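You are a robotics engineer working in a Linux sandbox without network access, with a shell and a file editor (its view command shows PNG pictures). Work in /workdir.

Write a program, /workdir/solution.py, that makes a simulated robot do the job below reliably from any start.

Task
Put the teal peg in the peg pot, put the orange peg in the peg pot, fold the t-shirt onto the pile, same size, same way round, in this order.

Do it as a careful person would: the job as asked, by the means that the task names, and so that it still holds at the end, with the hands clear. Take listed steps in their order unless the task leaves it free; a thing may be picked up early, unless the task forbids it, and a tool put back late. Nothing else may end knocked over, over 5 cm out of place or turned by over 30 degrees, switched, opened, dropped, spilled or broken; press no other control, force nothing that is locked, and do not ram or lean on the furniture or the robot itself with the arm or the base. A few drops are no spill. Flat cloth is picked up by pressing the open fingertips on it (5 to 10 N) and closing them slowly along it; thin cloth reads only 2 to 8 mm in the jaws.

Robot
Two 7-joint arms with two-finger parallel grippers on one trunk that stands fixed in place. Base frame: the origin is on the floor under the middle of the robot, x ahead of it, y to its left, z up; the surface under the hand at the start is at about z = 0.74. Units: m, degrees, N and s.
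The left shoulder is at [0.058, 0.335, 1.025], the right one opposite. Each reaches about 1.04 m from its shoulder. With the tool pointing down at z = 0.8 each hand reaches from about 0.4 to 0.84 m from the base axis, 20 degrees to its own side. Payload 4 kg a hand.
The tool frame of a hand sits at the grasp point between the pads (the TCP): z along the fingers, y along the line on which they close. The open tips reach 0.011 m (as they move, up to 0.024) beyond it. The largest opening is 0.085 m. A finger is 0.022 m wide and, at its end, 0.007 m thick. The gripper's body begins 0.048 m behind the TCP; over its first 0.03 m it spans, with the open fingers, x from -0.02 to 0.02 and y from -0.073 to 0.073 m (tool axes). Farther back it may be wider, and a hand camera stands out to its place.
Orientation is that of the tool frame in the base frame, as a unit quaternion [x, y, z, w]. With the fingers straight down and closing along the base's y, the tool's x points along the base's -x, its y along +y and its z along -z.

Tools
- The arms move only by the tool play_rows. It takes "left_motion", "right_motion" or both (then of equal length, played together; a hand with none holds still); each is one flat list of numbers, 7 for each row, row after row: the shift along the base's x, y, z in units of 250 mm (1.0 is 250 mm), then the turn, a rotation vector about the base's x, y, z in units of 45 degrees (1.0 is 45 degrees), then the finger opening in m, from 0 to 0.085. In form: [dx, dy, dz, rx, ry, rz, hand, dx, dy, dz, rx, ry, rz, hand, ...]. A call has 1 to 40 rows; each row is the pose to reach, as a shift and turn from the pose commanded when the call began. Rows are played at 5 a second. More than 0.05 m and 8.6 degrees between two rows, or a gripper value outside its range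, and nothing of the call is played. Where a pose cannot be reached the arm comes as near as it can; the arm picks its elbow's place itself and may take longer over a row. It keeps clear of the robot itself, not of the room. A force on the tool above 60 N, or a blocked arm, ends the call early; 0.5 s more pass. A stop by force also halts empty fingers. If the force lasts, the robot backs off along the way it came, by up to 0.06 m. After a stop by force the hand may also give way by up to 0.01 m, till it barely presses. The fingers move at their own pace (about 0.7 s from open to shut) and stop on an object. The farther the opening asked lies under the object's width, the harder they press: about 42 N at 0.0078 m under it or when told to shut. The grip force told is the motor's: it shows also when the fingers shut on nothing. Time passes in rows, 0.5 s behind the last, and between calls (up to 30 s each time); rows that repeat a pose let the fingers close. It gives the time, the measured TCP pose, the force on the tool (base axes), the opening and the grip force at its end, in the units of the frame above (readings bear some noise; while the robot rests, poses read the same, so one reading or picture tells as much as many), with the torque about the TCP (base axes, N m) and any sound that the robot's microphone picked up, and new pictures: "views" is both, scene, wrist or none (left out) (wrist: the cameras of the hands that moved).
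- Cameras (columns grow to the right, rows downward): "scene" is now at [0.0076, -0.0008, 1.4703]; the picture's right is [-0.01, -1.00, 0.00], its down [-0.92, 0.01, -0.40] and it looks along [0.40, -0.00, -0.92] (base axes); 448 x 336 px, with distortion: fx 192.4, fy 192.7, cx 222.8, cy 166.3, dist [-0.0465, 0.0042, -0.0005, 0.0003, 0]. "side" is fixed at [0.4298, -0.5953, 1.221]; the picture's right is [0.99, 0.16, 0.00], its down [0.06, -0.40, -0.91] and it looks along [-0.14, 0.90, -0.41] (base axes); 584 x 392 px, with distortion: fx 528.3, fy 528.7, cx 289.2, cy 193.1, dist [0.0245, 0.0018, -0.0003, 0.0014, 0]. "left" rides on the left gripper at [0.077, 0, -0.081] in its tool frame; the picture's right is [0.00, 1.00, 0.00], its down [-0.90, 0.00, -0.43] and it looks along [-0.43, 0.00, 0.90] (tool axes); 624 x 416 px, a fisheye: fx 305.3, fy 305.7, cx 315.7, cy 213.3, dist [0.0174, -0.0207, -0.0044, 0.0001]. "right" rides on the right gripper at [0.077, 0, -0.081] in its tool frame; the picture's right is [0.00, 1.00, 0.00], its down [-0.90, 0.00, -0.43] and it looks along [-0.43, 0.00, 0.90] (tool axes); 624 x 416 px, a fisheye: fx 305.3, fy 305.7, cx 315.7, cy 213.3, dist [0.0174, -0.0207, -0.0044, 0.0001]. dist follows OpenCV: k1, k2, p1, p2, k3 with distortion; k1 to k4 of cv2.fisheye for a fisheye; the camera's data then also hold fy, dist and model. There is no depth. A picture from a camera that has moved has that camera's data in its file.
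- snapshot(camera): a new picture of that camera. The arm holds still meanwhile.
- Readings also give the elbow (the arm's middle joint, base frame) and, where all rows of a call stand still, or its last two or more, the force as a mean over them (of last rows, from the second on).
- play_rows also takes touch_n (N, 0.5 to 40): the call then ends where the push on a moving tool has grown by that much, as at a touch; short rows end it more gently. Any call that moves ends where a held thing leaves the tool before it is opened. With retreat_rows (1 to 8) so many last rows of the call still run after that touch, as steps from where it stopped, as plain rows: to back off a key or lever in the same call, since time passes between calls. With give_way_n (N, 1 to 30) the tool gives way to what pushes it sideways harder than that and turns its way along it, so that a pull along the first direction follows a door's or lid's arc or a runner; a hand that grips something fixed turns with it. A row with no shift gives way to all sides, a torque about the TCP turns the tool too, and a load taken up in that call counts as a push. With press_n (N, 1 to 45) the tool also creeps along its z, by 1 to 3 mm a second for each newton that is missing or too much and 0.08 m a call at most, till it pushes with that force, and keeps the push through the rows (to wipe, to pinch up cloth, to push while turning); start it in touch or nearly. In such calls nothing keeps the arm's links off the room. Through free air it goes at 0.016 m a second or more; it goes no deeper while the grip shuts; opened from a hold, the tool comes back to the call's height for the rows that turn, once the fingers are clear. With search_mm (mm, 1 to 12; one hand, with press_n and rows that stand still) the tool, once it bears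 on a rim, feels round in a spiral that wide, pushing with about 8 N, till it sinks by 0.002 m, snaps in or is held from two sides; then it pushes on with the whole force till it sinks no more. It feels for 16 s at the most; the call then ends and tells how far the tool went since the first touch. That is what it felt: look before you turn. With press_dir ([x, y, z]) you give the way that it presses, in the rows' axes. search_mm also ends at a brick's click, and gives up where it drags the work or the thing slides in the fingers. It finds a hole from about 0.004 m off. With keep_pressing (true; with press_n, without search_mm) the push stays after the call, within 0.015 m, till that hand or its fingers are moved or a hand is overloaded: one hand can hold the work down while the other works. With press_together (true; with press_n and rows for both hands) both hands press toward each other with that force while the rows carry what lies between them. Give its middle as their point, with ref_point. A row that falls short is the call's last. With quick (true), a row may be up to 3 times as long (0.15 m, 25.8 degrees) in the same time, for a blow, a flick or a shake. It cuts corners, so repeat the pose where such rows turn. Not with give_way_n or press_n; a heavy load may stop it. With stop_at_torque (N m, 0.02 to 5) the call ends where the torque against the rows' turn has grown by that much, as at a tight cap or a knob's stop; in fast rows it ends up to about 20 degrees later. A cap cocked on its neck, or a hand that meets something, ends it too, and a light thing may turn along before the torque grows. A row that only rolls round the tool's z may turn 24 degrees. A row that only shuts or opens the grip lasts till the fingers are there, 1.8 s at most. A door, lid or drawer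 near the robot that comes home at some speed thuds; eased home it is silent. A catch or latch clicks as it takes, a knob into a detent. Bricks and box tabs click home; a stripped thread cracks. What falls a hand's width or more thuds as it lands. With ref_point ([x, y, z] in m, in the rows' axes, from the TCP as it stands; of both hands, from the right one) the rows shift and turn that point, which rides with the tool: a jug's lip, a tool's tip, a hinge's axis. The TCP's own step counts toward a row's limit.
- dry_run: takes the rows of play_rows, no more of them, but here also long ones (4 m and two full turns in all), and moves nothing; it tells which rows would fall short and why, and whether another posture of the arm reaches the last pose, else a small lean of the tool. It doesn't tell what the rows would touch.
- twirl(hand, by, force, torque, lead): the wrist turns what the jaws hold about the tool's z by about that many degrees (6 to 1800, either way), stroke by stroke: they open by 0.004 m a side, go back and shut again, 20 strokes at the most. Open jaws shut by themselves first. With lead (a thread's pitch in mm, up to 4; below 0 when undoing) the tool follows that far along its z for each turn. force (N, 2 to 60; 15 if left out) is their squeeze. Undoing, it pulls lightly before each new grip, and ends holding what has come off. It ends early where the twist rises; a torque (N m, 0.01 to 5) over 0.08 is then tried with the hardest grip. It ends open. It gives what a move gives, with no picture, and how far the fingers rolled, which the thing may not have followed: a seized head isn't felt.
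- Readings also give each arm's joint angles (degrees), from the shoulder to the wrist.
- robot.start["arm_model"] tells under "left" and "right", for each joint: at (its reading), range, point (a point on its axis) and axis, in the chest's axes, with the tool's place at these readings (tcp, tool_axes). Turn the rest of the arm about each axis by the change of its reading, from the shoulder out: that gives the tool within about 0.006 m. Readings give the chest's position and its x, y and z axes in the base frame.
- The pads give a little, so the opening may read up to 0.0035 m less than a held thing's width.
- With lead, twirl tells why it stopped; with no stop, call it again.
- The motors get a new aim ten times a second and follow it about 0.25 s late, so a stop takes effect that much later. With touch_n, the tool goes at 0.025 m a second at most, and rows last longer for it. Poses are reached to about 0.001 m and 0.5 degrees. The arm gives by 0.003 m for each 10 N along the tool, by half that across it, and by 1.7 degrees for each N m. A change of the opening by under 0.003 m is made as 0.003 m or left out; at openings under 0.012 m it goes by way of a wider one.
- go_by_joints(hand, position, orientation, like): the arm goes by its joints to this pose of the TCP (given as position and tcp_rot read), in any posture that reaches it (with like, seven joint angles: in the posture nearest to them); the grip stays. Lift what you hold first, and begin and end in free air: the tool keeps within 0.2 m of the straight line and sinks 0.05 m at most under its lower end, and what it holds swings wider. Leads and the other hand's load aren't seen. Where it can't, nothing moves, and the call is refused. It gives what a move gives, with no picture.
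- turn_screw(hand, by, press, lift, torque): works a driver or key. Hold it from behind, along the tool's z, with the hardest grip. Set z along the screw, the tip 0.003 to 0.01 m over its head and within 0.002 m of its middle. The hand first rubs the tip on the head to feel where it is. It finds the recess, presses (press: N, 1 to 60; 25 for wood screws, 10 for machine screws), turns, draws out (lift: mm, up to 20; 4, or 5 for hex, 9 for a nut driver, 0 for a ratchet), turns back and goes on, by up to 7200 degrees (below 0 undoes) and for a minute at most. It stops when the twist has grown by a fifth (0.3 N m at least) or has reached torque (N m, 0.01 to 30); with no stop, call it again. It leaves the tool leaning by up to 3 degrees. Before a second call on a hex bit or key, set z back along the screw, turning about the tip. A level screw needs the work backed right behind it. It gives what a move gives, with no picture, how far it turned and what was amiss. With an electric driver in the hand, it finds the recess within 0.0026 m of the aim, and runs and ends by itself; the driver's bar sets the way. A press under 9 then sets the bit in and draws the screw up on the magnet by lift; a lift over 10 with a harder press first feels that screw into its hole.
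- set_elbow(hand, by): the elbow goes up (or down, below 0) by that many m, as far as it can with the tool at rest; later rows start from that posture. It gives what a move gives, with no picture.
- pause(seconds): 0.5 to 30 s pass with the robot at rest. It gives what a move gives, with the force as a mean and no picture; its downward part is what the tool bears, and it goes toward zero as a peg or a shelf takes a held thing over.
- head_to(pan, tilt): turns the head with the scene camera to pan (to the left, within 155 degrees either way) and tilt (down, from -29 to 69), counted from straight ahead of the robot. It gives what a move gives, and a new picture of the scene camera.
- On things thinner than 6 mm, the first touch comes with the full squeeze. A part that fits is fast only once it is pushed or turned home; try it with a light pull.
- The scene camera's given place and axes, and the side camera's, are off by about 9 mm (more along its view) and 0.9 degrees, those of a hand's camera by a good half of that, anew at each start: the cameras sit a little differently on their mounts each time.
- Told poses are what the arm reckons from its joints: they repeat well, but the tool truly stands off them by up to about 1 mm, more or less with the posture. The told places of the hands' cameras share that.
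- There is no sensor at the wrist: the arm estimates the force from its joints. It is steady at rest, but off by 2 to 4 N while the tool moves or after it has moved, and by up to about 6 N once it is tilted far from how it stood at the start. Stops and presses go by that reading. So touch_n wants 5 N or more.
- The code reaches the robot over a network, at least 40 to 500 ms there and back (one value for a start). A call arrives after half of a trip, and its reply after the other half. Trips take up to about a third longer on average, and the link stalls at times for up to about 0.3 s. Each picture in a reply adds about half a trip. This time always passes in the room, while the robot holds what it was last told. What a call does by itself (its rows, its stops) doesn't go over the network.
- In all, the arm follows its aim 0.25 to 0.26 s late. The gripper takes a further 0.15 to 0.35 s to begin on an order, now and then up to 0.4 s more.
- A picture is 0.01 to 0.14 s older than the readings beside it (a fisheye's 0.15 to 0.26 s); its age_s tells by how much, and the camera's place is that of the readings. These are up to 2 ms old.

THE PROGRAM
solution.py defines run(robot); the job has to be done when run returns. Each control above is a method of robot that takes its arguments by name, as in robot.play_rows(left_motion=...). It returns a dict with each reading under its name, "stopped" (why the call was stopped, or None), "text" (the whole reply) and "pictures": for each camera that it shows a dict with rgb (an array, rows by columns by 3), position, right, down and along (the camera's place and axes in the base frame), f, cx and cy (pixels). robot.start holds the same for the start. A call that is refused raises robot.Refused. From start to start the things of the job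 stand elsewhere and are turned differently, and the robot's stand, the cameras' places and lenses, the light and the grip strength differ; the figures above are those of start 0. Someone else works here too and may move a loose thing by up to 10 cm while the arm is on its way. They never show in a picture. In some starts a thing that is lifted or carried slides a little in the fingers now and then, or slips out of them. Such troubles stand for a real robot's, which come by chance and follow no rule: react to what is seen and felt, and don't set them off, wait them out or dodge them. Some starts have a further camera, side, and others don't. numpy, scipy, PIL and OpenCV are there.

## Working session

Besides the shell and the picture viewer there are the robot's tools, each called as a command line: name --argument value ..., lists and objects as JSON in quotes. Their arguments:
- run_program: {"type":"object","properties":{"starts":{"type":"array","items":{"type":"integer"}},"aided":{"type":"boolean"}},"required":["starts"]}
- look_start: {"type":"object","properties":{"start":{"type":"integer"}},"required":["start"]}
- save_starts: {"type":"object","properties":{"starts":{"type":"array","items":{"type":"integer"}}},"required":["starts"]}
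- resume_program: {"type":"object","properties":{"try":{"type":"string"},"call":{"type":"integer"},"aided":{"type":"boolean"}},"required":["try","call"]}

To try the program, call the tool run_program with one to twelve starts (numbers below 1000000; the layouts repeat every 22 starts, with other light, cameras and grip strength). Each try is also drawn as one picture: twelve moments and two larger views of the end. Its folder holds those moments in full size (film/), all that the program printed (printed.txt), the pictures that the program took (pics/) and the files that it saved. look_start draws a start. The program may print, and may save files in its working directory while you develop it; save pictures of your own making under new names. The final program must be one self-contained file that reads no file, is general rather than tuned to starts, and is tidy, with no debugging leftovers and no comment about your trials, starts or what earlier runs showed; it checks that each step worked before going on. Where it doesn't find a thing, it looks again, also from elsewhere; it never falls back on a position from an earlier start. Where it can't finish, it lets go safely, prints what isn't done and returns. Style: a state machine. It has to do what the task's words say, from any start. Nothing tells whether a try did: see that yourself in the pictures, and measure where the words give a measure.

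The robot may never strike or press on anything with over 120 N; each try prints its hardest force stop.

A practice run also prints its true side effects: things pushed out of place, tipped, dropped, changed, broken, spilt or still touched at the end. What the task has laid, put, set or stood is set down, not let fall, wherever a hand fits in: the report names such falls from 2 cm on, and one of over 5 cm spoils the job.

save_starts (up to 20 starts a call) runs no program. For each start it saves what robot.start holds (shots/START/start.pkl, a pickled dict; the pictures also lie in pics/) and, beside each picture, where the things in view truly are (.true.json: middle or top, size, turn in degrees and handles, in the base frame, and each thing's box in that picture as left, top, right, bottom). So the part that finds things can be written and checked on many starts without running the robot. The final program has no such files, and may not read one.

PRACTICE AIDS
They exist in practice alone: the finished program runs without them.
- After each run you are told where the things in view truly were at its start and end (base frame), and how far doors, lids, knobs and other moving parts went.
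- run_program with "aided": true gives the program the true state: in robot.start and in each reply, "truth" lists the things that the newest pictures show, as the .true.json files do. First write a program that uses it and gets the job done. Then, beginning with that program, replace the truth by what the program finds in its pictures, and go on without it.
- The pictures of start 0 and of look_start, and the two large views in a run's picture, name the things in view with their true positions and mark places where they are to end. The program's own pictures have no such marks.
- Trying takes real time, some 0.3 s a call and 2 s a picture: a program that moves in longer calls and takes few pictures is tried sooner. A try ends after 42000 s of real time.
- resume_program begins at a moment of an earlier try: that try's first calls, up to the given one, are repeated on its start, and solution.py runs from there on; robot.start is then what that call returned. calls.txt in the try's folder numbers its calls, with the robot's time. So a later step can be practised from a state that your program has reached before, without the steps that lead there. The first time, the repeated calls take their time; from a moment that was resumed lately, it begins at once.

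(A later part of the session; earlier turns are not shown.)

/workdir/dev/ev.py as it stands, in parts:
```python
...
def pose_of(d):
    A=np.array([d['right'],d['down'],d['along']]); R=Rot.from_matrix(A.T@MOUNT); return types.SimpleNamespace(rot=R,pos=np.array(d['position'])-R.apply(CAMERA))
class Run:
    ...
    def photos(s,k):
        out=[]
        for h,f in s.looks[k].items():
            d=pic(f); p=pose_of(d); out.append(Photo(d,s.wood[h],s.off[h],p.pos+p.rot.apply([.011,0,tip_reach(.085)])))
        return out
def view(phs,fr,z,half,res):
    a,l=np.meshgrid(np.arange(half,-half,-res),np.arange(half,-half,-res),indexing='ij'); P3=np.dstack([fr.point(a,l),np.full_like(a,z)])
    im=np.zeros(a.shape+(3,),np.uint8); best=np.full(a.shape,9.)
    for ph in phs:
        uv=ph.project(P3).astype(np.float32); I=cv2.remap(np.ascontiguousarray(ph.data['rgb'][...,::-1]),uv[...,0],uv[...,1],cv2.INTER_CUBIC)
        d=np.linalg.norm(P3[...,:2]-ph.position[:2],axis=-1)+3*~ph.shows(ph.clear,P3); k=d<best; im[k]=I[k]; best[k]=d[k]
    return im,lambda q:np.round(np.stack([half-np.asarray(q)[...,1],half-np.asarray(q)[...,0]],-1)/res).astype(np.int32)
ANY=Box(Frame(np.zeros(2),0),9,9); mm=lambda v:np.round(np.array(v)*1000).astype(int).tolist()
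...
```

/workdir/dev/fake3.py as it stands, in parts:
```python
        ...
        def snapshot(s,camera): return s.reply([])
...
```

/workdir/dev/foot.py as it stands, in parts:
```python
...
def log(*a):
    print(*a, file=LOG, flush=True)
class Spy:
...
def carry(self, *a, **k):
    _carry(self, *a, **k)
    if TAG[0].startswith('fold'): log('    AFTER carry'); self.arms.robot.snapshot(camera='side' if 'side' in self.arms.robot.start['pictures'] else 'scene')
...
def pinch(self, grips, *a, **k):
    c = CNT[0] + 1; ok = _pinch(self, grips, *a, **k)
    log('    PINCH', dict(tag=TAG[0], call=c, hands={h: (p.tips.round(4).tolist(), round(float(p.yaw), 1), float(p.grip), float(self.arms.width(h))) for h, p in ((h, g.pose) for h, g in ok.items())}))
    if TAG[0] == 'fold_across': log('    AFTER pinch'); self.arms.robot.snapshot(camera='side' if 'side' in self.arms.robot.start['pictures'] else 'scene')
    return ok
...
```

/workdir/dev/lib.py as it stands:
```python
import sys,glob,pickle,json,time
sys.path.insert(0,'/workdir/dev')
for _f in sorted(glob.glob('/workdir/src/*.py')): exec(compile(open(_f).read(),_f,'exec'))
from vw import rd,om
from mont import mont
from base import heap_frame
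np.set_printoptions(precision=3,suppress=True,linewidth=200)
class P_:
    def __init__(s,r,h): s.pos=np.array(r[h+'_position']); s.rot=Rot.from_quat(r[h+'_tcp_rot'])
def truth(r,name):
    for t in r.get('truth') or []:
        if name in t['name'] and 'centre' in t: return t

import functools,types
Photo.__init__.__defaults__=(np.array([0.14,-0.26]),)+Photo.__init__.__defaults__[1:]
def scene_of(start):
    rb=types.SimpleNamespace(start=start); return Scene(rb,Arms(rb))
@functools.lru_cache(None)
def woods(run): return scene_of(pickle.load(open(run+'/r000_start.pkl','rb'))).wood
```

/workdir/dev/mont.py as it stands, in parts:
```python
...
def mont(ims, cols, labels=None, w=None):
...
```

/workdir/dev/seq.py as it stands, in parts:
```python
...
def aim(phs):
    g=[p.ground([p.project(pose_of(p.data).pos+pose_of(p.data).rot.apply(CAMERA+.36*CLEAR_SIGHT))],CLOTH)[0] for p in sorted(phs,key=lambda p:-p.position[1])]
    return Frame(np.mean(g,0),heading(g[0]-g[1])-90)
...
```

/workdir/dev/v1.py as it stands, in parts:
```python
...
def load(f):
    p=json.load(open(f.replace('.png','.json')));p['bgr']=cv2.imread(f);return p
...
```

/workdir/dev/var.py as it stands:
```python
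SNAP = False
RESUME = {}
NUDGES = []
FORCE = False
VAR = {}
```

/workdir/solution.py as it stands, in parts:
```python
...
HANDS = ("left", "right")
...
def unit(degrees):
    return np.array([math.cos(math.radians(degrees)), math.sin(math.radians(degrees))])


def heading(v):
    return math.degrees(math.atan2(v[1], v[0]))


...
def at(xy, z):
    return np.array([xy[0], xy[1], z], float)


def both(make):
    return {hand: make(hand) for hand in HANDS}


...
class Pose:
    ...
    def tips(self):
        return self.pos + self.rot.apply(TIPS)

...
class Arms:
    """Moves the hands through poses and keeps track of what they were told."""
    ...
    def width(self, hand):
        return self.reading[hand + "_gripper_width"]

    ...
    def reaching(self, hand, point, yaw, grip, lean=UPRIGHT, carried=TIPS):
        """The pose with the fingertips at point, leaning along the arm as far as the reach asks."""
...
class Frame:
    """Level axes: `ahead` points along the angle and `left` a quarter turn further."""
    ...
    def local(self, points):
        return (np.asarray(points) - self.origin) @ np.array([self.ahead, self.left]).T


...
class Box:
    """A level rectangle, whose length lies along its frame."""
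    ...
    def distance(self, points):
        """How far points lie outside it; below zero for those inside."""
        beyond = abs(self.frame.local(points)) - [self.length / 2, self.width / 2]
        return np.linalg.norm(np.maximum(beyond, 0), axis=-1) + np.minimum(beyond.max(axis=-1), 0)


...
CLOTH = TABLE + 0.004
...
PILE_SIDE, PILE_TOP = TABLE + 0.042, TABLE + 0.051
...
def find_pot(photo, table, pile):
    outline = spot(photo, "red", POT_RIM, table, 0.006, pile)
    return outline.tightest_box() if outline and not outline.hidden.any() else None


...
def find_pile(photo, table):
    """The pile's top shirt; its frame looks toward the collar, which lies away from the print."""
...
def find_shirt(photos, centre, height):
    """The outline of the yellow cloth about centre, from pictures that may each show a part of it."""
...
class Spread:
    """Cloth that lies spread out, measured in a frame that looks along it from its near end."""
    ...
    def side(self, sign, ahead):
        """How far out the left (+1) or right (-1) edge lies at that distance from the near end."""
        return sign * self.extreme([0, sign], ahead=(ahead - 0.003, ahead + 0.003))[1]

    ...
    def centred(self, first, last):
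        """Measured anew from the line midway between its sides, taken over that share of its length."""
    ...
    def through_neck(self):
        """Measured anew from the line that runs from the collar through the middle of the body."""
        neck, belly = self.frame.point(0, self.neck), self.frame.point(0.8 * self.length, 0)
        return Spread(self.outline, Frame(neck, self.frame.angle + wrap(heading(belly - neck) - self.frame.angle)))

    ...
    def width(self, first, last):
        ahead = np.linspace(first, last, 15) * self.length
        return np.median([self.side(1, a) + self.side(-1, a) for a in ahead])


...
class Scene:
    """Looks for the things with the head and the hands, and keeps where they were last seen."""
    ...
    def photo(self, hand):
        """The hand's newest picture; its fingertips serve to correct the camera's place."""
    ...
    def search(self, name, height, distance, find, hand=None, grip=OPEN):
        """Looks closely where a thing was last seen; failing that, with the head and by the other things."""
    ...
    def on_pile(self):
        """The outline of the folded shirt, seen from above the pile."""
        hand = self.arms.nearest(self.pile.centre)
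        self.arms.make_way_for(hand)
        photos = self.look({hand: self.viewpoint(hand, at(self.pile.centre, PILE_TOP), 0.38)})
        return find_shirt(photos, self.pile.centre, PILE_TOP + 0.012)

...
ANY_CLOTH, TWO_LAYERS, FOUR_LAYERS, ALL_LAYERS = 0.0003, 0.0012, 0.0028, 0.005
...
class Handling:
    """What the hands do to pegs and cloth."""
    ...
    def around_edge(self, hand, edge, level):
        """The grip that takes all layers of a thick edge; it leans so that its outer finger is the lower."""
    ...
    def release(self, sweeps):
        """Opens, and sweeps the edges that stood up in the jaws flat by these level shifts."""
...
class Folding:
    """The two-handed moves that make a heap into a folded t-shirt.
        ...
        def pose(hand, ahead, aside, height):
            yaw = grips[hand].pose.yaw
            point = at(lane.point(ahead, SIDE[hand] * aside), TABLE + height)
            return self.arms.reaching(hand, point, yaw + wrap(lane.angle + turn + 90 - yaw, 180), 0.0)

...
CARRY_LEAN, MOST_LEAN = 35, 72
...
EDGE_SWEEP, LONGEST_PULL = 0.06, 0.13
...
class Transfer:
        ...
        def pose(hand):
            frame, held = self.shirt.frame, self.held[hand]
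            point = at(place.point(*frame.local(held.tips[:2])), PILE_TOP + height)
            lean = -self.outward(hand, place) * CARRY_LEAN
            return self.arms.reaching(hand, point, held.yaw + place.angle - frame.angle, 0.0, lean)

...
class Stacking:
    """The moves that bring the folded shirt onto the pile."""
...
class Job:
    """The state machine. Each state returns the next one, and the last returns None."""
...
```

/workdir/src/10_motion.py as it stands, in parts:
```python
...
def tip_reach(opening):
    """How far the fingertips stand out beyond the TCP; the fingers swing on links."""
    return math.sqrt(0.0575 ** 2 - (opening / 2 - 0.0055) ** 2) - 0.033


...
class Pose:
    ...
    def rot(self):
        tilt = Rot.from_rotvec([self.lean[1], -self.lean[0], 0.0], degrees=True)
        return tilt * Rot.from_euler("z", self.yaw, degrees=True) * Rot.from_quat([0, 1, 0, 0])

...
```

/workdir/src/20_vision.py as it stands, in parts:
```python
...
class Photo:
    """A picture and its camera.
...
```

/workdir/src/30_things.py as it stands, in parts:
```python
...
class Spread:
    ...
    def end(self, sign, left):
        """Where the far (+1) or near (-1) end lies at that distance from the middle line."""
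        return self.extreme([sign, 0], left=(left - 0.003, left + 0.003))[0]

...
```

```bash
cd /workdir && cat > dev/prep.py <<'E'
# state for a resumed experiment from a run's pictures: prep.py BATCH N
import sys; sys.path.insert(0,'/workdir/dev')
from ev import *
b,n=sys.argv[1],int(sys.argv[2]); R=Run(b,n); two=[k for k in R.looks if k and len(R.looks[k])==2]
pile=None
for k in [k for k in R.looks if k and k and 'right' in R.looks[k] and len(R.looks[k])==1]:
    phs=R.photos(k); o=pile and find_shirt(phs,pile.centre,PILE_TOP+.012)
    if o and pile.distance(o.centre)<0: break
    pile=find_pile(phs[0],ANY) or pile
pot=None
for k in [k for k in R.looks if k and 'left' in R.looks[k] and len(R.looks[k])==1]: pot=find_pot(R.photos(k)[0],ANY,pile) or pot
first=pickle.load(open(f'/workdir/shots/{n%22}/start.pkl','rb'))
box=lambda x:(x.frame.origin,x.frame.angle,x.length,x.width)
pickle.dump(dict(wood=R.wood,off=R.off,pile=box(pile),pot=box(pot),arm_model=first['arm_model']),open(f'/workdir/tmp/prep_{n}.pkl','wb')); print(box(pile),box(pot))
E
python dev/prep.py 031 237; python dev/prep.py 029 452; python dev/prep.py 031 241
cat > dev/resfoot.py <<'E'

def resumed(robot):
    P = pickle.load(open(f'/workdir/tmp/prep_{N}.pkl', 'rb'))
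    spy = Spy(robot); spy.start = {**robot.start, 'arm_model': P['arm_model']}
    job = Job.__new__(Job); job.arms = Arms(spy); s = job.scene = Scene.__new__(Scene)
    s.robot, s.arms, s.wood, s.offset, s.clarity = spy, job.arms, P['wood'], P['off'], both(lambda h: 1.0)
    box = lambda t: Box(Frame(t[0], t[1]), t[2], t[3])
    s.pile, s.pot = box(P['pile']), box(P['pot']); s.mat = s.pot; s.table = Box(Frame(np.zeros(2), 0), 9, 9)
    s.roughly = dict(pile=s.pile.centre, pot=s.pot.centre); s.photos = [s.photo(h) for h in HANDS if h in robot.start['pictures']]
    job.handling = Handling(job.arms, s); job.folding, job.stacking = Folding(job.handling), Stacking(job.handling)
    job.visits, job.potted, job.stacked = Counter(), {}, False
    return job
MM = lambda v: np.round(np.array(v) * 1000).astype(int).tolist()
def tell(job, tag, r=None):
    r = r or job.arms.robot.snapshot(camera='scene'); L = lambda p: MM(job.scene.pile.frame.local(np.array(p)[..., :2])); out = [tag, 'w', *[MM(job.arms.width(h)) for h in HANDS]]
    for t in r.get('truth') or []:
        if 'own_corners' in t and 'yellow' in t['name']: out += ['mid', L(t['centre']), 'hem', L(t['own_corners'][:2]), 'neck', L(t['neck']), 'top', MM(t['top_z'] - PILE_TOP)]
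        if 'blue' in t['name']: out += ['blue', L(t['centre']), t['yaw']]
    print(*out)
def measure(job, tag):
    o = job.scene.on_pile(); p = job.scene.pile; L = p.frame.local(o.points); lo, hi = L.min(0), L.max(0); h = np.array([p.length, p.width]) / 2
    print(tag, 'size', MM(hi - lo), 'back/collar', MM([-lo[0] - h[0], hi[0] - h[0]]), 'right/left', MM([-lo[1] - h[1], hi[1] - h[1]])); tell(job, '   ', job.arms.reading)
    return o
def run(robot):
    try: experiment(resumed(robot))
    except Exception:
        log(traceback.format_exc()); print(traceback.format_exc()[-600:])
E
cat > dev/x.py <<'E'

def experiment(job):
    st, ha, arms, pile = job.stacking, job.handling, job.arms, job.scene.pile
    outline = find_shirt(job.scene.photos, pile.centre, PILE_TOP + 0.012); tell(job, 'start')
    off = pile.frame.local(outline.box(pile.frame.angle).centre); shift = -off[1] * pile.frame.left; print('shift', MM(-off))
    edge = Spread(outline, Frame(outline.centre, heading(shift) - 90)).edge(1, outline.centre); hand = 'right'
    ha.pinch({hand: ha.around_edge(hand, edge, PILE_TOP)}, wanted=ALL_LAYERS); tell(job, 'pinched')
    held, way = arms.pose[hand], unit(heading(shift)); d = np.linalg.norm(shift)
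    def go(x, z):
        ha.carry({hand: arms.reaching(hand, at(held.tips[:2] + way * x, PILE_TOP + z), held.yaw, 0.0, -way * CARRY_LEAN)}, step=0.02); tell(job, f'at {MM([x, z])}')
    go(0.005, 0.035); go(d, 0.035); go(d + 0.02, 0.03); go(d + 0.004, 0.01)
    ha.release({hand: at(way * EDGE_SWEEP, 0)}); measure(job, 'end')
E
cat > dev/buildx.sh <<'E'
cd /workdir; cat src/*.py dev/foot.py dev/var.py dev/resfoot.py dev/x.py > solution.py
E
sh dev/buildx.sh; python -c "import ast;ast.parse(open('/workdir/solution.py').read())"
```

```text
(array([ 0.683, -0.555]), 20.274221420288086, np.float64(0.21776126459688888), np.float64(0.17912171042128996)) (array([0.712, 0.113]), 77.00305938720703, np.float64(0.12089561321601186), np.float64(0.10111285027048225))
(array([ 0.785, -0.522]), 9.375551223754883, np.float64(0.21833598261387438), np.float64(0.1789525419290454)) (array([0.743, 0.163]), 73.71664428710938, np.float64(0.12072198986208393), np.float64(0.10050450211022127))
(array([ 0.565, -0.135]), 29.877729415893555, np.float64(0.2172497632083587), np.float64(0.1799328036531869)) (array([0.714, 0.612]), 96.81937265396118, np.float64(0.12067631038354817), np.float64(0.10113401426334057))
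```

```bash
cd /workdir && python - <<'E'
import pickle,glob
for d in ['029_start457','028_start413','028_start391','029_start452','028_start386','029_start460','019_start210']:
    seen=[]
    for f in sorted(glob.glob(f'runs/{d}/r*.pkl')):
        r=pickle.load(open(f,'rb'))
        for t in r.get('truth') or []:
            if 'blue' in t['name'] or 'green' in t['name'] or 'board' in t['name']:
                k=(t['name'][-13:],t['centre'],t['yaw'],t['size'])
                if k not in seen: seen.append(k); print(d,f.split('/')[-1],k)
E
```

```text
029_start457 r004_survey.pkl (' blue t-shirt', [0.681, -0.555, 0.78], -71.0, [0.189, 0.229, 0.021])
029_start457 r007_survey.pkl ('green t-shirt', [0.69, -0.545, 0.759], -74.0, [0.189, 0.229, 0.021])
029_start457 r007_survey.pkl ('clothes board', [0.685, -0.549, 0.744], -72.0, [0.21, 0.26, 0.009])
029_start457 r105_straighten.pkl (' blue t-shirt', [0.682, -0.555, 0.78], -71.0, [0.189, 0.229, 0.021])
028_start413 r000_start.pkl (' blue t-shirt', [0.682, -0.555, 0.78], -71.0, [0.189, 0.229, 0.021])
028_start413 r006_survey.pkl ('green t-shirt', [0.69, -0.545, 0.759], -74.0, [0.189, 0.229, 0.021])
028_start413 r006_survey.pkl ('clothes board', [0.685, -0.549, 0.744], -72.0, [0.21, 0.26, 0.009])
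028_start391 r004_survey.pkl (' blue t-shirt', [0.682, -0.555, 0.78], -71.0, [0.189, 0.229, 0.021])
028_start391 r006_survey.pkl ('green t-shirt', [0.69, -0.545, 0.759], -74.0, [0.189, 0.229, 0.021])
028_start391 r006_survey.pkl ('clothes board', [0.685, -0.549, 0.744], -72.0, [0.21, 0.26, 0.009])
029_start452 r006_survey.pkl (' blue t-shirt', [0.786, -0.519, 0.78], -82.0, [0.189, 0.229, 0.021])
029_start452 r006_survey.pkl ('green t-shirt', [0.797, -0.508, 0.759], -85.0, [0.189, 0.229, 0.021])
029_start452 r006_survey.pkl ('clothes board', [0.79, -0.513, 0.744], -83.0, [0.21, 0.26, 0.009])
028_start386 r006_survey.pkl (' blue t-shirt', [0.786, -0.519, 0.78], -82.0, [0.189, 0.229, 0.021])
028_start386 r006_survey.pkl ('green t-shirt', [0.797, -0.508, 0.759], -85.0, [0.189, 0.229, 0.021])
028_start386 r006_survey.pkl ('clothes board', [0.79, -0.513, 0.744], -83.0, [0.21, 0.26, 0.009])
028_start386 r109_straighten.pkl (' blue t-shirt', [0.787, -0.52, 0.78], -82.0, [0.189, 0.229, 0.021])
028_start386 r109_straighten.pkl ('green t-shirt', [0.798, -0.51, 0.759], -84.0, [0.189, 0.229, 0.021])
028_start386 r109_straighten.pkl ('clothes board', [0.791, -0.514, 0.744], -83.0, [0.21, 0.26, 0.009])
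029_start460 r004_survey.pkl (' blue t-shirt', [0.698, -0.53, 0.78], -106.0, [0.189, 0.229, 0.021])
029_start460 r006_survey.pkl ('green t-shirt', [0.708, -0.529, 0.759], -109.0, [0.189, 0.229, 0.021])
029_start460 r006_survey.pkl ('clothes board', [0.704, -0.527, 0.744], -108.0, [0.21, 0.26, 0.009])
019_start210 r005_survey.pkl (' blue t-shirt', [0.786, -0.519, 0.78], -82.0, [0.189, 0.229, 0.021])
019_start210 r005_survey.pkl ('green t-shirt', [0.797, -0.508, 0.759], -85.0, [0.189, 0.229, 0.021])
019_start210 r005_survey.pkl ('clothes board', [0.79, -0.513, 0.744], -83.0, [0.21, 0.26, 0.009])
019_start210 r126_straighten.pkl (' blue t-shirt', [0.786, -0.518, 0.78], -82.0, [0.189, 0.229, 0.021])
019_start210 r139_straighten.pkl (' blue t-shirt', [0.788, -0.495, 0.78], -84.0, [0.189, 0.229, 0.021])
019_start210 r139_straighten.pkl ('green t-shirt', [0.799, -0.498, 0.759], -86.0, [0.189, 0.229, 0.021])
019_start210 r145_straighten.pkl (' blue t-shirt', [0.788, -0.485, 0.78], -85.0, [0.189, 0.229, 0.021])
019_start210 r145_straighten.pkl ('green t-shirt', [0.799, -0.489, 0.759], -87.0, [0.189, 0.229, 0.021])
```

```bash
cd /workdir && grep -n " 329.2 \| 325.3 " runs/029_start452/calls.txt; grep " 342.1 " runs/031_start237/calls.txt; tail -14 solution.py
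```

```text
107:107 325.3 s go_by_joints
108:108 329.2 s play_rows
97 342.1 s play_rows
    except Exception:
        log(traceback.format_exc()); print(traceback.format_exc()[-600:])

def experiment(job):
    st, ha, arms, pile = job.stacking, job.handling, job.arms, job.scene.pile
    outline = find_shirt(job.scene.photos, pile.centre, PILE_TOP + 0.012); tell(job, 'start')
    off = pile.frame.local(outline.box(pile.frame.angle).centre); shift = -off[1] * pile.frame.left; print('shift', MM(-off))
    edge = Spread(outline, Frame(outline.centre, heading(shift) - 90)).edge(1, outline.centre); hand = 'right'
    ha.pinch({hand: ha.around_edge(hand, edge, PILE_TOP)}, wanted=ALL_LAYERS); tell(job, 'pinched')
    held, way = arms.pose[hand], unit(heading(shift)); d = np.linalg.norm(shift)
    def go(x, z):
        ha.carry({hand: arms.reaching(hand, at(held.tips[:2] + way * x, PILE_TOP + z), held.yaw, 0.0, -way * CARRY_LEAN)}, step=0.02); tell(job, f'at {MM([x, z])}')
    go(0.005, 0.035); go(d, 0.035); go(d + 0.02, 0.03); go(d + 0.004, 0.01)
    ha.release({hand: at(way * EDGE_SWEEP, 0)}); measure(job, 'end')
```

resume_program --try "031_start237" --call 97 --aided true

```text
start 237: the program ran to its end; ended at 365 s after 15 calls; force stops 0; side effects: none; picture: runs/032_start237/film.png
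truly, at the start (base frame, m): teal peg middle [0.53, 0.059, 0.752], turned -96.0 degrees; peg pot top [0.71, 0.115, 0.75], turned -103.0 degrees; orange peg middle [0.623, 0.146, 0.754], turned 54.0 degrees; yellow t-shirt middle [0.582, -0.125, 0.775], its own corners (two of the hem, then the upper outer ends) [[0.536, -0.116, 0.743], [0.573, -0.135, 0.741], [0.602, -0.208, 0.741], [0.595, -0.022, 0.741]], the middle of its top edge [0.637, -0.129, 0.746], 21% lying open; peg mat middle [0.646, 0.129, 0.743], turned -103.0 degrees; peg pot middle [0.71, 0.115, 0.766], turned -103.0 degrees
truly, at the end (base frame, m): teal peg middle [0.713, 0.133, 0.758], turned -14.0 degrees; peg pot top [0.71, 0.115, 0.75], turned -103.0 degrees; orange peg middle [0.708, 0.092, 0.758], turned -13.0 degrees; yellow t-shirt middle [0.677, -0.555, 0.804], its own corners (two of the hem, then the upper outer ends) [[0.754, -0.508, 0.796], [0.758, -0.549, 0.799], [0.673, -0.519, 0.803], [0.714, -0.572, 0.807]], the middle of its top edge [0.782, -0.502, 0.792], 28% lying open; folded blue t-shirt middle [0.682, -0.556, 0.78], turned -71.0 degrees; folded green t-shirt middle [0.691, -0.546, 0.759], turned -74.0 degrees; clothes board middle [0.685, -0.549, 0.744], turned -72.0 degrees
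start w 83 85 mid [-6, -27] hem [[80, -5], [71, -44]] neck [109, -25] top 38 blue [-2, 1] -71.0
shift [-7, 27]
pinched w 83 7 mid [-5, -29] hem [[80, -6], [70, -44]] neck [111, -24] top 37 blue [-1, 0] -71.0
at [5, 35] w 83 6 mid [-6, -28] hem [[81, -7], [71, -44]] neck [108, -20] top 62 blue [-1, 0] -71.0
at [27, 35] w 83 6 mid [-6, -16] hem [[81, 5], [72, -39]] neck [107, 0] top 60 blue [-1, 0] -71.0
at [47, 30] w 83 6 mid [-5, 4] hem [[82, 25], [73, -20]] neck [109, 21] top 55 blue [-1, 0] -71.0
at [31, 10] w 83 6 mid [-5, 0] hem [[83, 19], [73, -20]] neck [111, 15] top 38 blue [-1, 0] -71.0
end size [231, 205] back/collar [-2, 15] right/left [11, 15]
    w 83 85 mid [-5, 2] hem [[83, 20], [73, -20]] neck [111, 16] top 36 blue [-1, 0] -71.0
```

```bash
cd /workdir && ls runs/032_start237 && cut -c1-200 runs/032_start237/log.txt | grep -v TRUE | head -40 && cat > dev/xv.py <<'E'
# views of resumed experiments: xv.py "[('032',237),...]" cols
import sys; sys.path.insert(0,'/workdir/dev')
from ev import *
ims=[];lab=[]
for b,n in eval(sys.argv[1]):
    P=pickle.load(open(f'/workdir/tmp/prep_{n}.pkl','rb')); pile=Box(Frame(*P['pile'][:2]),*P['pile'][2:])
    for f in sorted(glob.glob(f'/workdir/runs/{b}_start{n}/r*.pkl')):
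        r=pickle.load(open(f,'rb'))
        if 'right' not in r['pictures']: continue
        d=r['pictures']['right']; p=pose_of(d); ph=Photo(d,P['wood']['right'],P['off']['right'],p.pos+p.rot.apply([.011,0,tip_reach(.085)]))
        im,px=view([ph],pile.frame,.803,.16,.0008); cv2.polylines(im,[px(np.array([[1,1],[1,-1],[-1,-1],[-1,1]])*[.1145,.0945])],True,(255,0,0),1); ims.append(im); lab.append(f'{b} {n} {os.path.basename(f)[:4]}')
cv2.imwrite('/workdir/tmp/a.png',mont(ims,int(sys.argv[2]),lab))
E
python dev/xv.py "[('032',237)]" 1
```

```text
calls.txt
film
film.png
log.txt
pics
printed.txt
r001_init.pkl
r005_init.pkl
r007_init.pkl
r009_init.pkl
r011_init.pkl
r013_init.pkl
r015_init.pkl
solution.py
     ! taken
2 [+3513] init pinch<pinch play_rows n8 t345.7  | r [0.67, -0.507, 0.846] F[-1.8, 0.1, 0.8] w0.0502 j[-26, 54, -30, 66, 36, 64, 12]
3 [+3555] init pinch<pinch play_rows n2 t347.2  | r [0.67, -0.507, 0.818] F[-1.7, -0.2, 3.0] w0.0505 j[-25, 56, -28, 67, 37, 60, 11]
4 [+3701] init pinch<pinch play_rows n10 t350.1  | r [0.679, -0.523, 0.819] F[-3.1, 2.7, 12.5] w0.0072 j[-19, 53, -20, 74, 46, 53, 0]
    PINCH {'tag': 'init', 'call': 2, 'hands': {'right': ([0.6706, -0.51, 0.7925], 200.3, 0.05, 0.0072)}}
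     ! taken
6 [+3799] init carry<carry play_rows n3 t352.4  | r [0.673, -0.517, 0.845] F[-0.6, 1.9, -0.4] w0.0061 j[-8, 49, -11, 82, 56, 50, -15]
     ! taken
8 [+3864] init carry<carry play_rows n2 t354.5  | r [0.666, -0.496, 0.846] F[0.9, 1.1, 0.9] w0.0061 j[-6, 48, -11, 84, 56, 51, -18]
     ! taken
10 [+3917] init carry<carry play_rows n2 t356.6  | r [0.659, -0.477, 0.84] F[-1.0, 1.6, -0.3] w0.0061 j[-5, 48, -11, 86, 57, 51, -21]
     ! taken
12 [+3960] init carry<carry play_rows n2 t358.6  | r [0.664, -0.491, 0.822] F[-2.8, 2.6, 4.1] w0.0061 j[-6, 50, -10, 85, 58, 49, -22]
     ! taken
14 [+4007] init release<experiment play_rows n6 t361.9  | r [0.642, -0.435, 0.879] F[-2.0, -1.7, 0.4] w0.03 j[-1, 43, -12, 87, 54, 56, -21]
15 [+4012] init look<on_pile play_rows n10 t364.8  | r [0.644, -0.542, 1.081] F[-1.6, 1.6, 1.0] w0.0851 j[-27, 43, -21, 40, 14, 93, -6]
```

View /workdir/tmp/a.png

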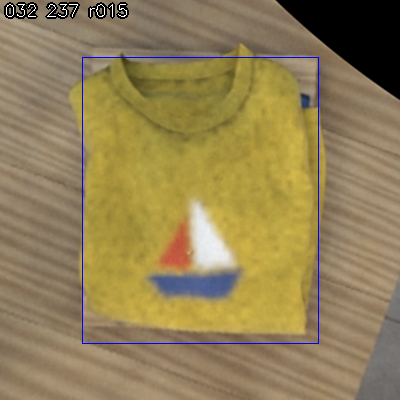

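```bash
cd /workdir && cp old/solution_031.py solution.py && cat > dev/neck4.py <<'E'
import sys; sys.path.insert(0,'/workdir/dev')
sys.argv=sys.argv[:1]
from seq import *
import re
TRUE={235:[.709,-.526],236:[.698,-.495],238:[.501,-.571],239:[.657,-.566],240:[.794,-.548],241:[.637,-.067],242:[.464,-.428],243:[.647,-.477],244:[.596,-.601],245:[.445,-.611]}
def job(key):
    R=Run(*key); two=[k for k in R.looks if k and len(R.looks[k])==2]; O=[]
    for k in two[-4:]:
        phs=R.photos(k); fr=aim(phs); O.append((find_shirt(phs,fr.origin,CLOTH),fr))
    s=Spread(*O[0]).centred(.52,.92); nk=s.through_neck(); raw=Spread(O[2][0],nk.frame); strip=raw.centred(.15,.9)
    est=strip.frame.local(nk.frame.origin)[1]; sh=[np.median([strip.side(g,a) for a in np.linspace(.04,.1,7)]) for g in (1,-1)]; hm=[np.median([strip.side(g,a) for a in np.linspace(.32,.4,7)]) for g in (1,-1)]
    pile=None; o=None
    for k in [k for k in R.looks if k>two[-1] and 'right' in R.looks[k]]:
        phs=R.photos(k); o=pile and find_shirt(phs,pile.centre,PILE_TOP+.012)
        if o and pile.distance(o.centre)<0: break
        pile=find_pile(phs[0],ANY) or pile
    t=TRUE.get(key[1])
    if key[0]!='031':
        st=None
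        for l in open(R.dir+'/log.txt'):
            if l.startswith('== '): st=l[3:].strip()
            m=re.search(r"TRUE own .* neck (\[.*?\]) open",l)
            if m and st=='straighten': t=eval(m.group(1))[:2]; break
    if t is None or o is None: return None
    b=o.box(pile.frame.angle)
    return key,mm(est),None if strip.collar is None else mm(strip.collar),mm(b.frame.local(t)[1]),mm(sh),mm(hm),mm(b.width)
keys=[('031',n) for n in TRUE]+[('029',n) for n in (440,442,443,447,449,450,452,453,457,460,461)]+[('028',n) for n in (383,384,386,389,391,405,406,408,411,413,417)]
with Pool(2) as p: rows=[r for r in p.map(job,keys) if r]
for r in rows: print(r[0],'L%d'%(r[0][1]%22),'neck est',r[1],'collar seen',r[2],'final true',r[3],'shoulder l/r',r[4],'hem l/r',r[5],'width',r[6])
x=np.array([r[1] for r in rows]);y=np.array([r[3] for r in rows]); print('fit',np.polyfit(x,y,1).round(2),'corr',np.corrcoef(x,y)[0,1].round(2),'std',y.std().round(1),(y-.5*x).std().round(1))
E
timeout 550 python dev/neck4.py
```

```text
('031', 235) L15 neck est 1 collar seen -12 final true 7 shoulder l/r [84, 91] hem l/r [86, 88] width 201
('031', 236) L16 neck est 0 collar seen 6 final true -2 shoulder l/r [86, 86] hem l/r [87, 86] width 195
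('031', 238) L18 neck est -2 collar seen -6 final true 2 shoulder l/r [89, 90] hem l/r [86, 88] width 183
('031', 239) L19 neck est 6 collar seen -12 final true 5 shoulder l/r [92, 84] hem l/r [86, 86] width 195
('031', 240) L20 neck est -4 collar seen -20 final true -4 shoulder l/r [81, 82] hem l/r [86, 89] width 180
('031', 241) L21 neck est 24 collar seen 20 final true 21 shoulder l/r [83, 82] hem l/r [89, 85] width 183
('031', 242) L0 neck est 5 collar seen -8 final true 5 shoulder l/r [85, 85] hem l/r [91, 88] width 191
('031', 243) L1 neck est -2 collar seen -6 final true -9 shoulder l/r [90, 82] hem l/r [86, 86] width 186
('031', 244) L2 neck est 2 collar seen -24 final true -6 shoulder l/r [84, 85] hem l/r [82, 91] width 181
('031', 245) L3 neck est 5 collar seen 16 final true 6 shoulder l/r [86, 88] hem l/r [86, 86] width 178
('029', 440) L0 neck est 7 collar seen 14 final true 4 shoulder l/r [88, 86] hem l/r [85, 85] width 185
('029', 442) L2 neck est -5 collar seen -6 final true -1 shoulder l/r [89, 87] hem l/r [85, 83] width 188
('029', 443) L3 neck est -2 collar seen 8 final true 1 shoulder l/r [87, 91] hem l/r [87, 89] width 180
('029', 447) L7 neck est -1 collar seen -6 final true 2 shoulder l/r [87, 82] hem l/r [87, 86] width 172
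('029', 449) L9 neck est 12 collar seen 1 final true 0 shoulder l/r [88, 80] hem l/r [80, 78] width 181
('029', 450) L10 neck est 9 collar seen -10 final true 13 shoulder l/r [92, 84] hem l/r [89, 87] width 184
('029', 452) L12 neck est 5 collar seen 8 final true -16 shoulder l/r [84, 78] hem l/r [88, 83] width 195
('029', 453) L13 neck est -2 collar seen 8 final true -1 shoulder l/r [89, 91] hem l/r [84, 86] width 202
('029', 457) L17 neck est 12 collar seen -4 final true 3 shoulder l/r [89, 83] hem l/r [82, 80] width 183
('029', 460) L20 neck est 10 collar seen 0 final true 5 shoulder l/r [87, 78] hem l/r [79, 78] width 189
('029', 461) L21 neck est 10 collar seen 2 final true -6 shoulder l/r [86, 81] hem l/r [80, 79] width 182
('028', 383) L9 neck est 1 collar seen 8 final true 17 shoulder l/r [87, 89] hem l/r [81, 82] width 185
('028', 384) L10 neck est 9 collar seen -4 final true 7 shoulder l/r [95, 84] hem l/r [85, 85] width 190
('028', 386) L12 neck est 13 collar seen -8 final true 12 shoulder l/r [93, 88] hem l/r [89, 82] width 195
('028', 389) L15 neck est 3 collar seen 14 final true -5 shoulder l/r [87, 86] hem l/r [80, 80] width 190
('028', 391) L17 neck est -8 collar seen -1 final true -10 shoulder l/r [84, 86] hem l/r [82, 83] width 189
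('028', 405) L9 neck est -16 collar seen -16 final true -20 shoulder l/r [85, 84] hem l/r [78, 84] width 177
('028', 406) L10 neck est -8 collar seen 2 final true -9 shoulder l/r [86, 85] hem l/r [78, 80] width 178
('028', 408) L12 neck est -2 collar seen -2 final true 0 shoulder l/r [86, 73] hem l/r [83, 79] width 177
('028', 411) L15 neck est -1 collar seen 0 final true -9 shoulder l/r [82, 81] hem l/r [81, 81] width 181
('028', 413) L17 neck est 7 collar seen 8 final true -14 shoulder l/r [89, 82] hem l/r [82, 82] width 174
('028', 417) L21 neck est 21 collar seen -2 final true 27 shoulder l/r [85, 80] hem l/r [77, 76] width 179
fit [ 0.84 -2.08] corr 0.67 std 10.2 8.0
```

```bash
cd /workdir && python dev/ev.py 031 "[238,245]" 5 all
```

```text
(no output)
```

View /workdir/tmp/a.png

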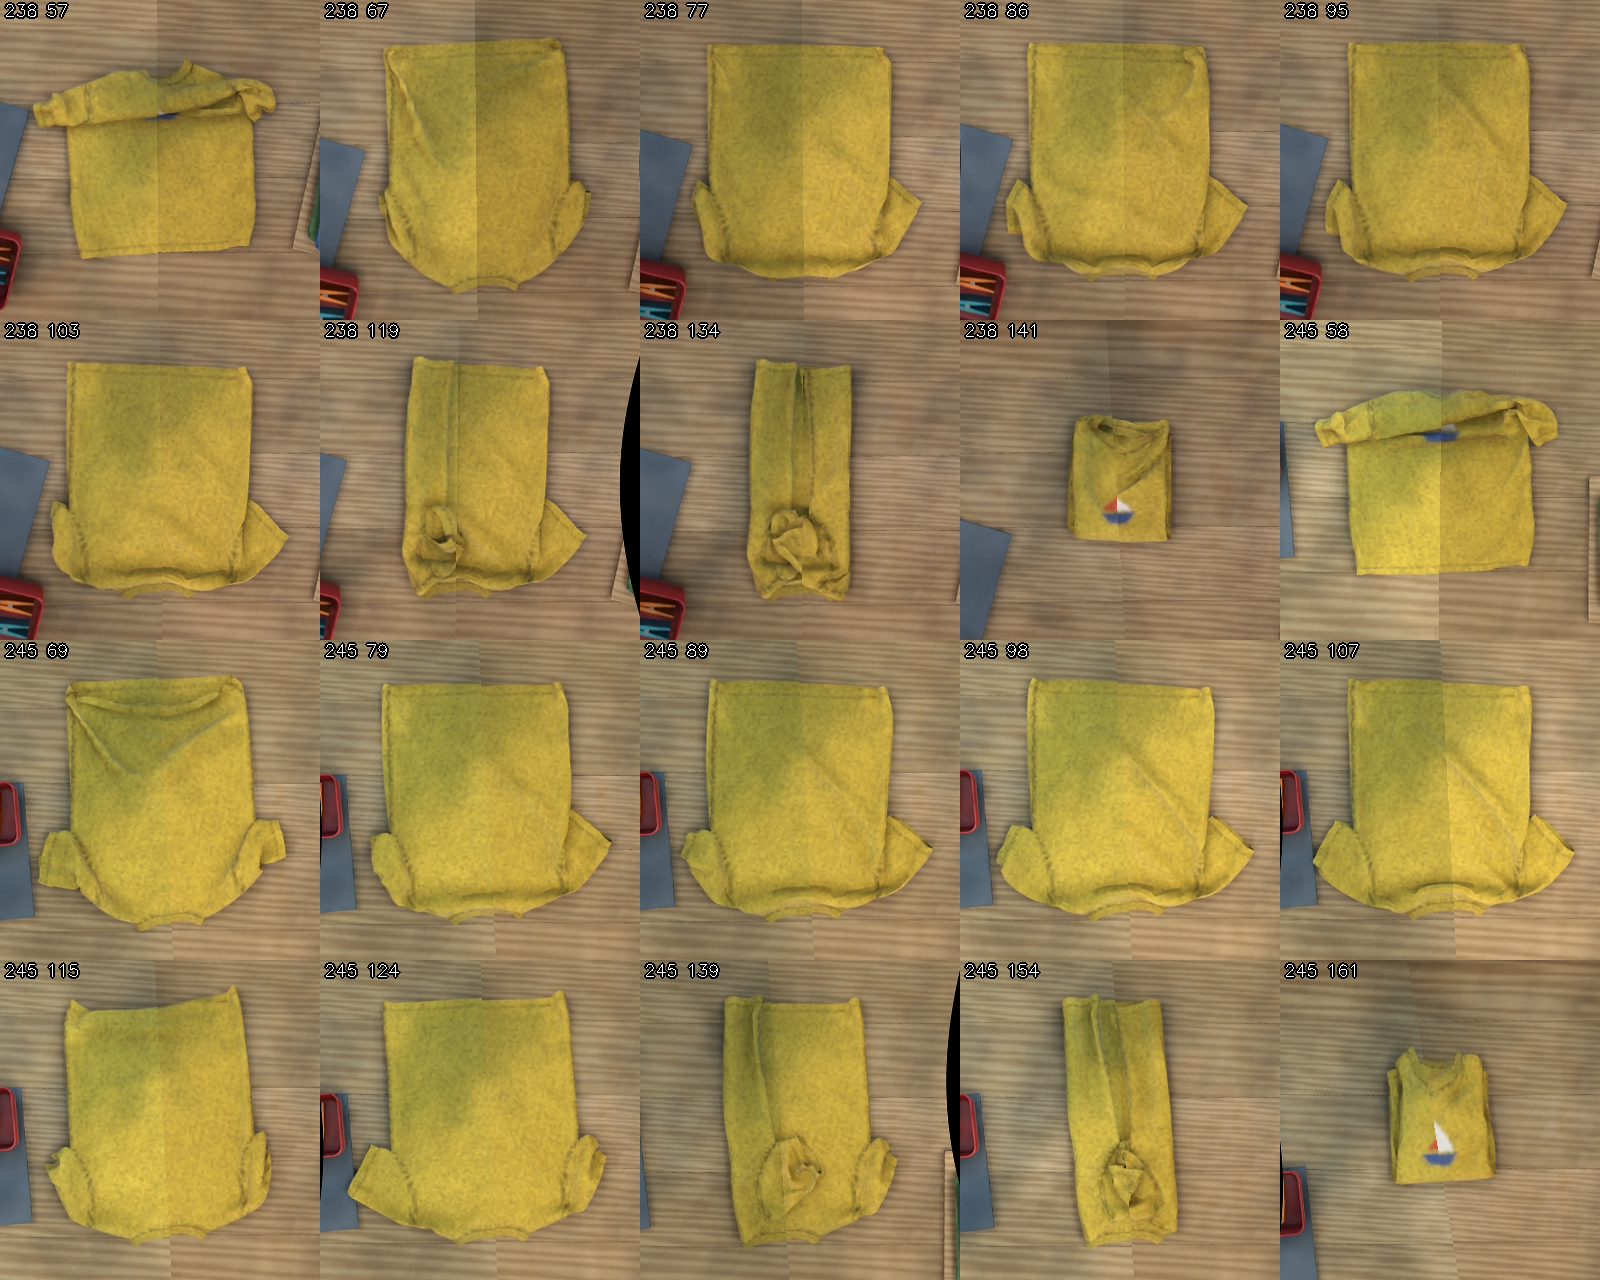

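```bash
cd /workdir && cat > dev/lens.py <<'E'
import sys; sys.path.insert(0,'/workdir/dev')
sys.argv=sys.argv[:1]
from seq import *
def job(key):
    R=Run(*key); two=[k for k in R.looks if k and len(R.looks[k])==2]; out=[]
    for k in two[1:-3]:
        phs=R.photos(k); fr=aim(phs); o=find_shirt(phs,fr.origin,CLOTH)
        if o is None: continue
        s=Spread(o,fr).centred(.52,.92); sh=np.mean([s.length-s.end(-1,s.neck+g*.09) for g in (1,-1)])
        out.append((mm(s.length),mm(sh),mm(s.width(.52,.92)),None if s.collar is None else mm(s.collar)))
    return key,out
keys=[('031',n) for n in range(235,246)]+[('029',n) for n in (440,442,443,447,449,450,452,453,457,460,461)]+[('028',n) for n in (383,384,386,389,391,395,405,406,408,411,413,417)]+[('025',n) for n in range(224,234)]
with Pool(2) as p:
    for r in p.map(job,keys): print(r[0],*r[1])
E
timeout 560 python dev/lens.py
```

```text
('031', 235) (429, 398, 313, 12) (431, 409, 320, 0)
('031', 236) (442, 420, 319, -2) (435, 412, 325, 4)
('031', 237) (427, 405, 325, 0) (445, 426, 324, 8)
('031', 238) (441, 419, 317, -2) (419, 403, 321, -7) (423, 400, 315, 8) (420, 404, 315, -2) (418, 398, 324, -4)
('031', 239) (441, 417, 322, 11) (434, 414, 318, 6)
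('031', 240) (443, 417, 316, 2) (435, 413, 318, 0)
('031', 241) (432, 403, 316, -1) (435, 409, 329, -11)
('031', 242) (445, 416, 315, 7) (428, 406, 318, -1)
('031', 243) (427, 398, 312, -1) (436, 411, 321, 5)
('031', 244) (443, 414, 312, 8) (434, 411, 317, 0)
('031', 245) (443, 419, 319, -5) (421, 407, 327, -7) (419, 402, 324, -23) (420, 405, 326, -20) (418, 406, 316, -13) (440, 423, 319, 2) (439, 420, 326, 2)
('029', 440) (444, 421, 318, 1) (433, 410, 325, 2)
('029', 442) (448, 416, 319, 26) (437, 415, 323, -3)
('029', 443) (448, 418, 319, -30) (435, 412, 321, 0)
('029', 447) (415, 395, 313, None) (433, 415, 323, -2) (439, 421, 316, -2) (433, 414, 325, -4)
('029', 449) (455, 421, 312, 26) (436, 412, 318, -7)
('029', 450) (449, 422, 308, 29) (431, 408, 320, -12)
('029', 452) (442, 417, 321, 8) (440, 417, 328, 0)
('029', 453) (449, 421, 314, -5) (443, 419, 317, -6)
('029', 457) (450, 424, 307, 18) (435, 414, 324, 2)
('029', 460) (444, 419, 318, -11) (437, 413, 321, 8)
('029', 461) (457, 426, 318, -14) (450, 420, 318, -5)
('028', 383) (438, 404, 306, 28) (444, 420, 310, -4) (441, 415, 326, -1)
('028', 384) (436, 407, 321, 26) (440, 418, 319, -10)
('028', 386) (431, 407, 318, -6) (439, 418, 319, -2)
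('028', 389) (427, 400, 315, -8) (425, 403, 313, 7) (421, 400, 313, 3) (424, 403, 315, 6) (427, 408, 311, 4)
('028', 391) (446, 420, 306, 15) (438, 416, 315, -8)
('028', 395) (431, 396, 304, 6) (438, 412, 317, 2)
('028', 405) (445, 417, 315, 4) (425, 406, 322, -4) (432, 411, 322, 4)
('028', 406) (428, 406, 313, 2) (434, 416, 315, None) (443, 423, 316, -5) (434, 412, 316, None) (448, 427, 313, 0) (432, 413, 315, None) (445, 424, 316, 2) (435, 414, 319, None)
('028', 408) (447, 421, 307, 8) (438, 416, 319, 2)
('028', 411) (446, 420, 323, -13) (444, 417, 319, -4)
('028', 413) (443, 419, 318, 7) (438, 414, 317, 2)
('028', 417) (442, 416, 321, -4) (430, 411, 321, None) (443, 423, 321, 6) (440, 416, 325, 7)
('025', 224) (449, 422, 304, 8) (439, 415, 324, -2)
('025', 225) (445, 426, 316, -8) (444, 417, 329, -8)
('025', 226) (452, 419, 307, 14) (443, 422, 311, 4) (443, 421, 317, 3)
('025', 227) (448, 421, 321, -4) (440, 418, 313, 7)
('025', 228) (444, 423, 314, -13) (427, 407, 319, -14)
('025', 229) (435, 406, 320, 3) (438, 418, 326, -15)
('025', 230) (452, 418, 316, 31) (444, 420, 315, 1) (442, 423, 322, -2)
('025', 231) (431, 409, 309, None) (434, 413, 314, -7)
('025', 232) (450, 420, 310, 8) (426, 407, 315, 2)
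('025', 233) (429, 405, 319, 4) (438, 416, 322, -3)
```

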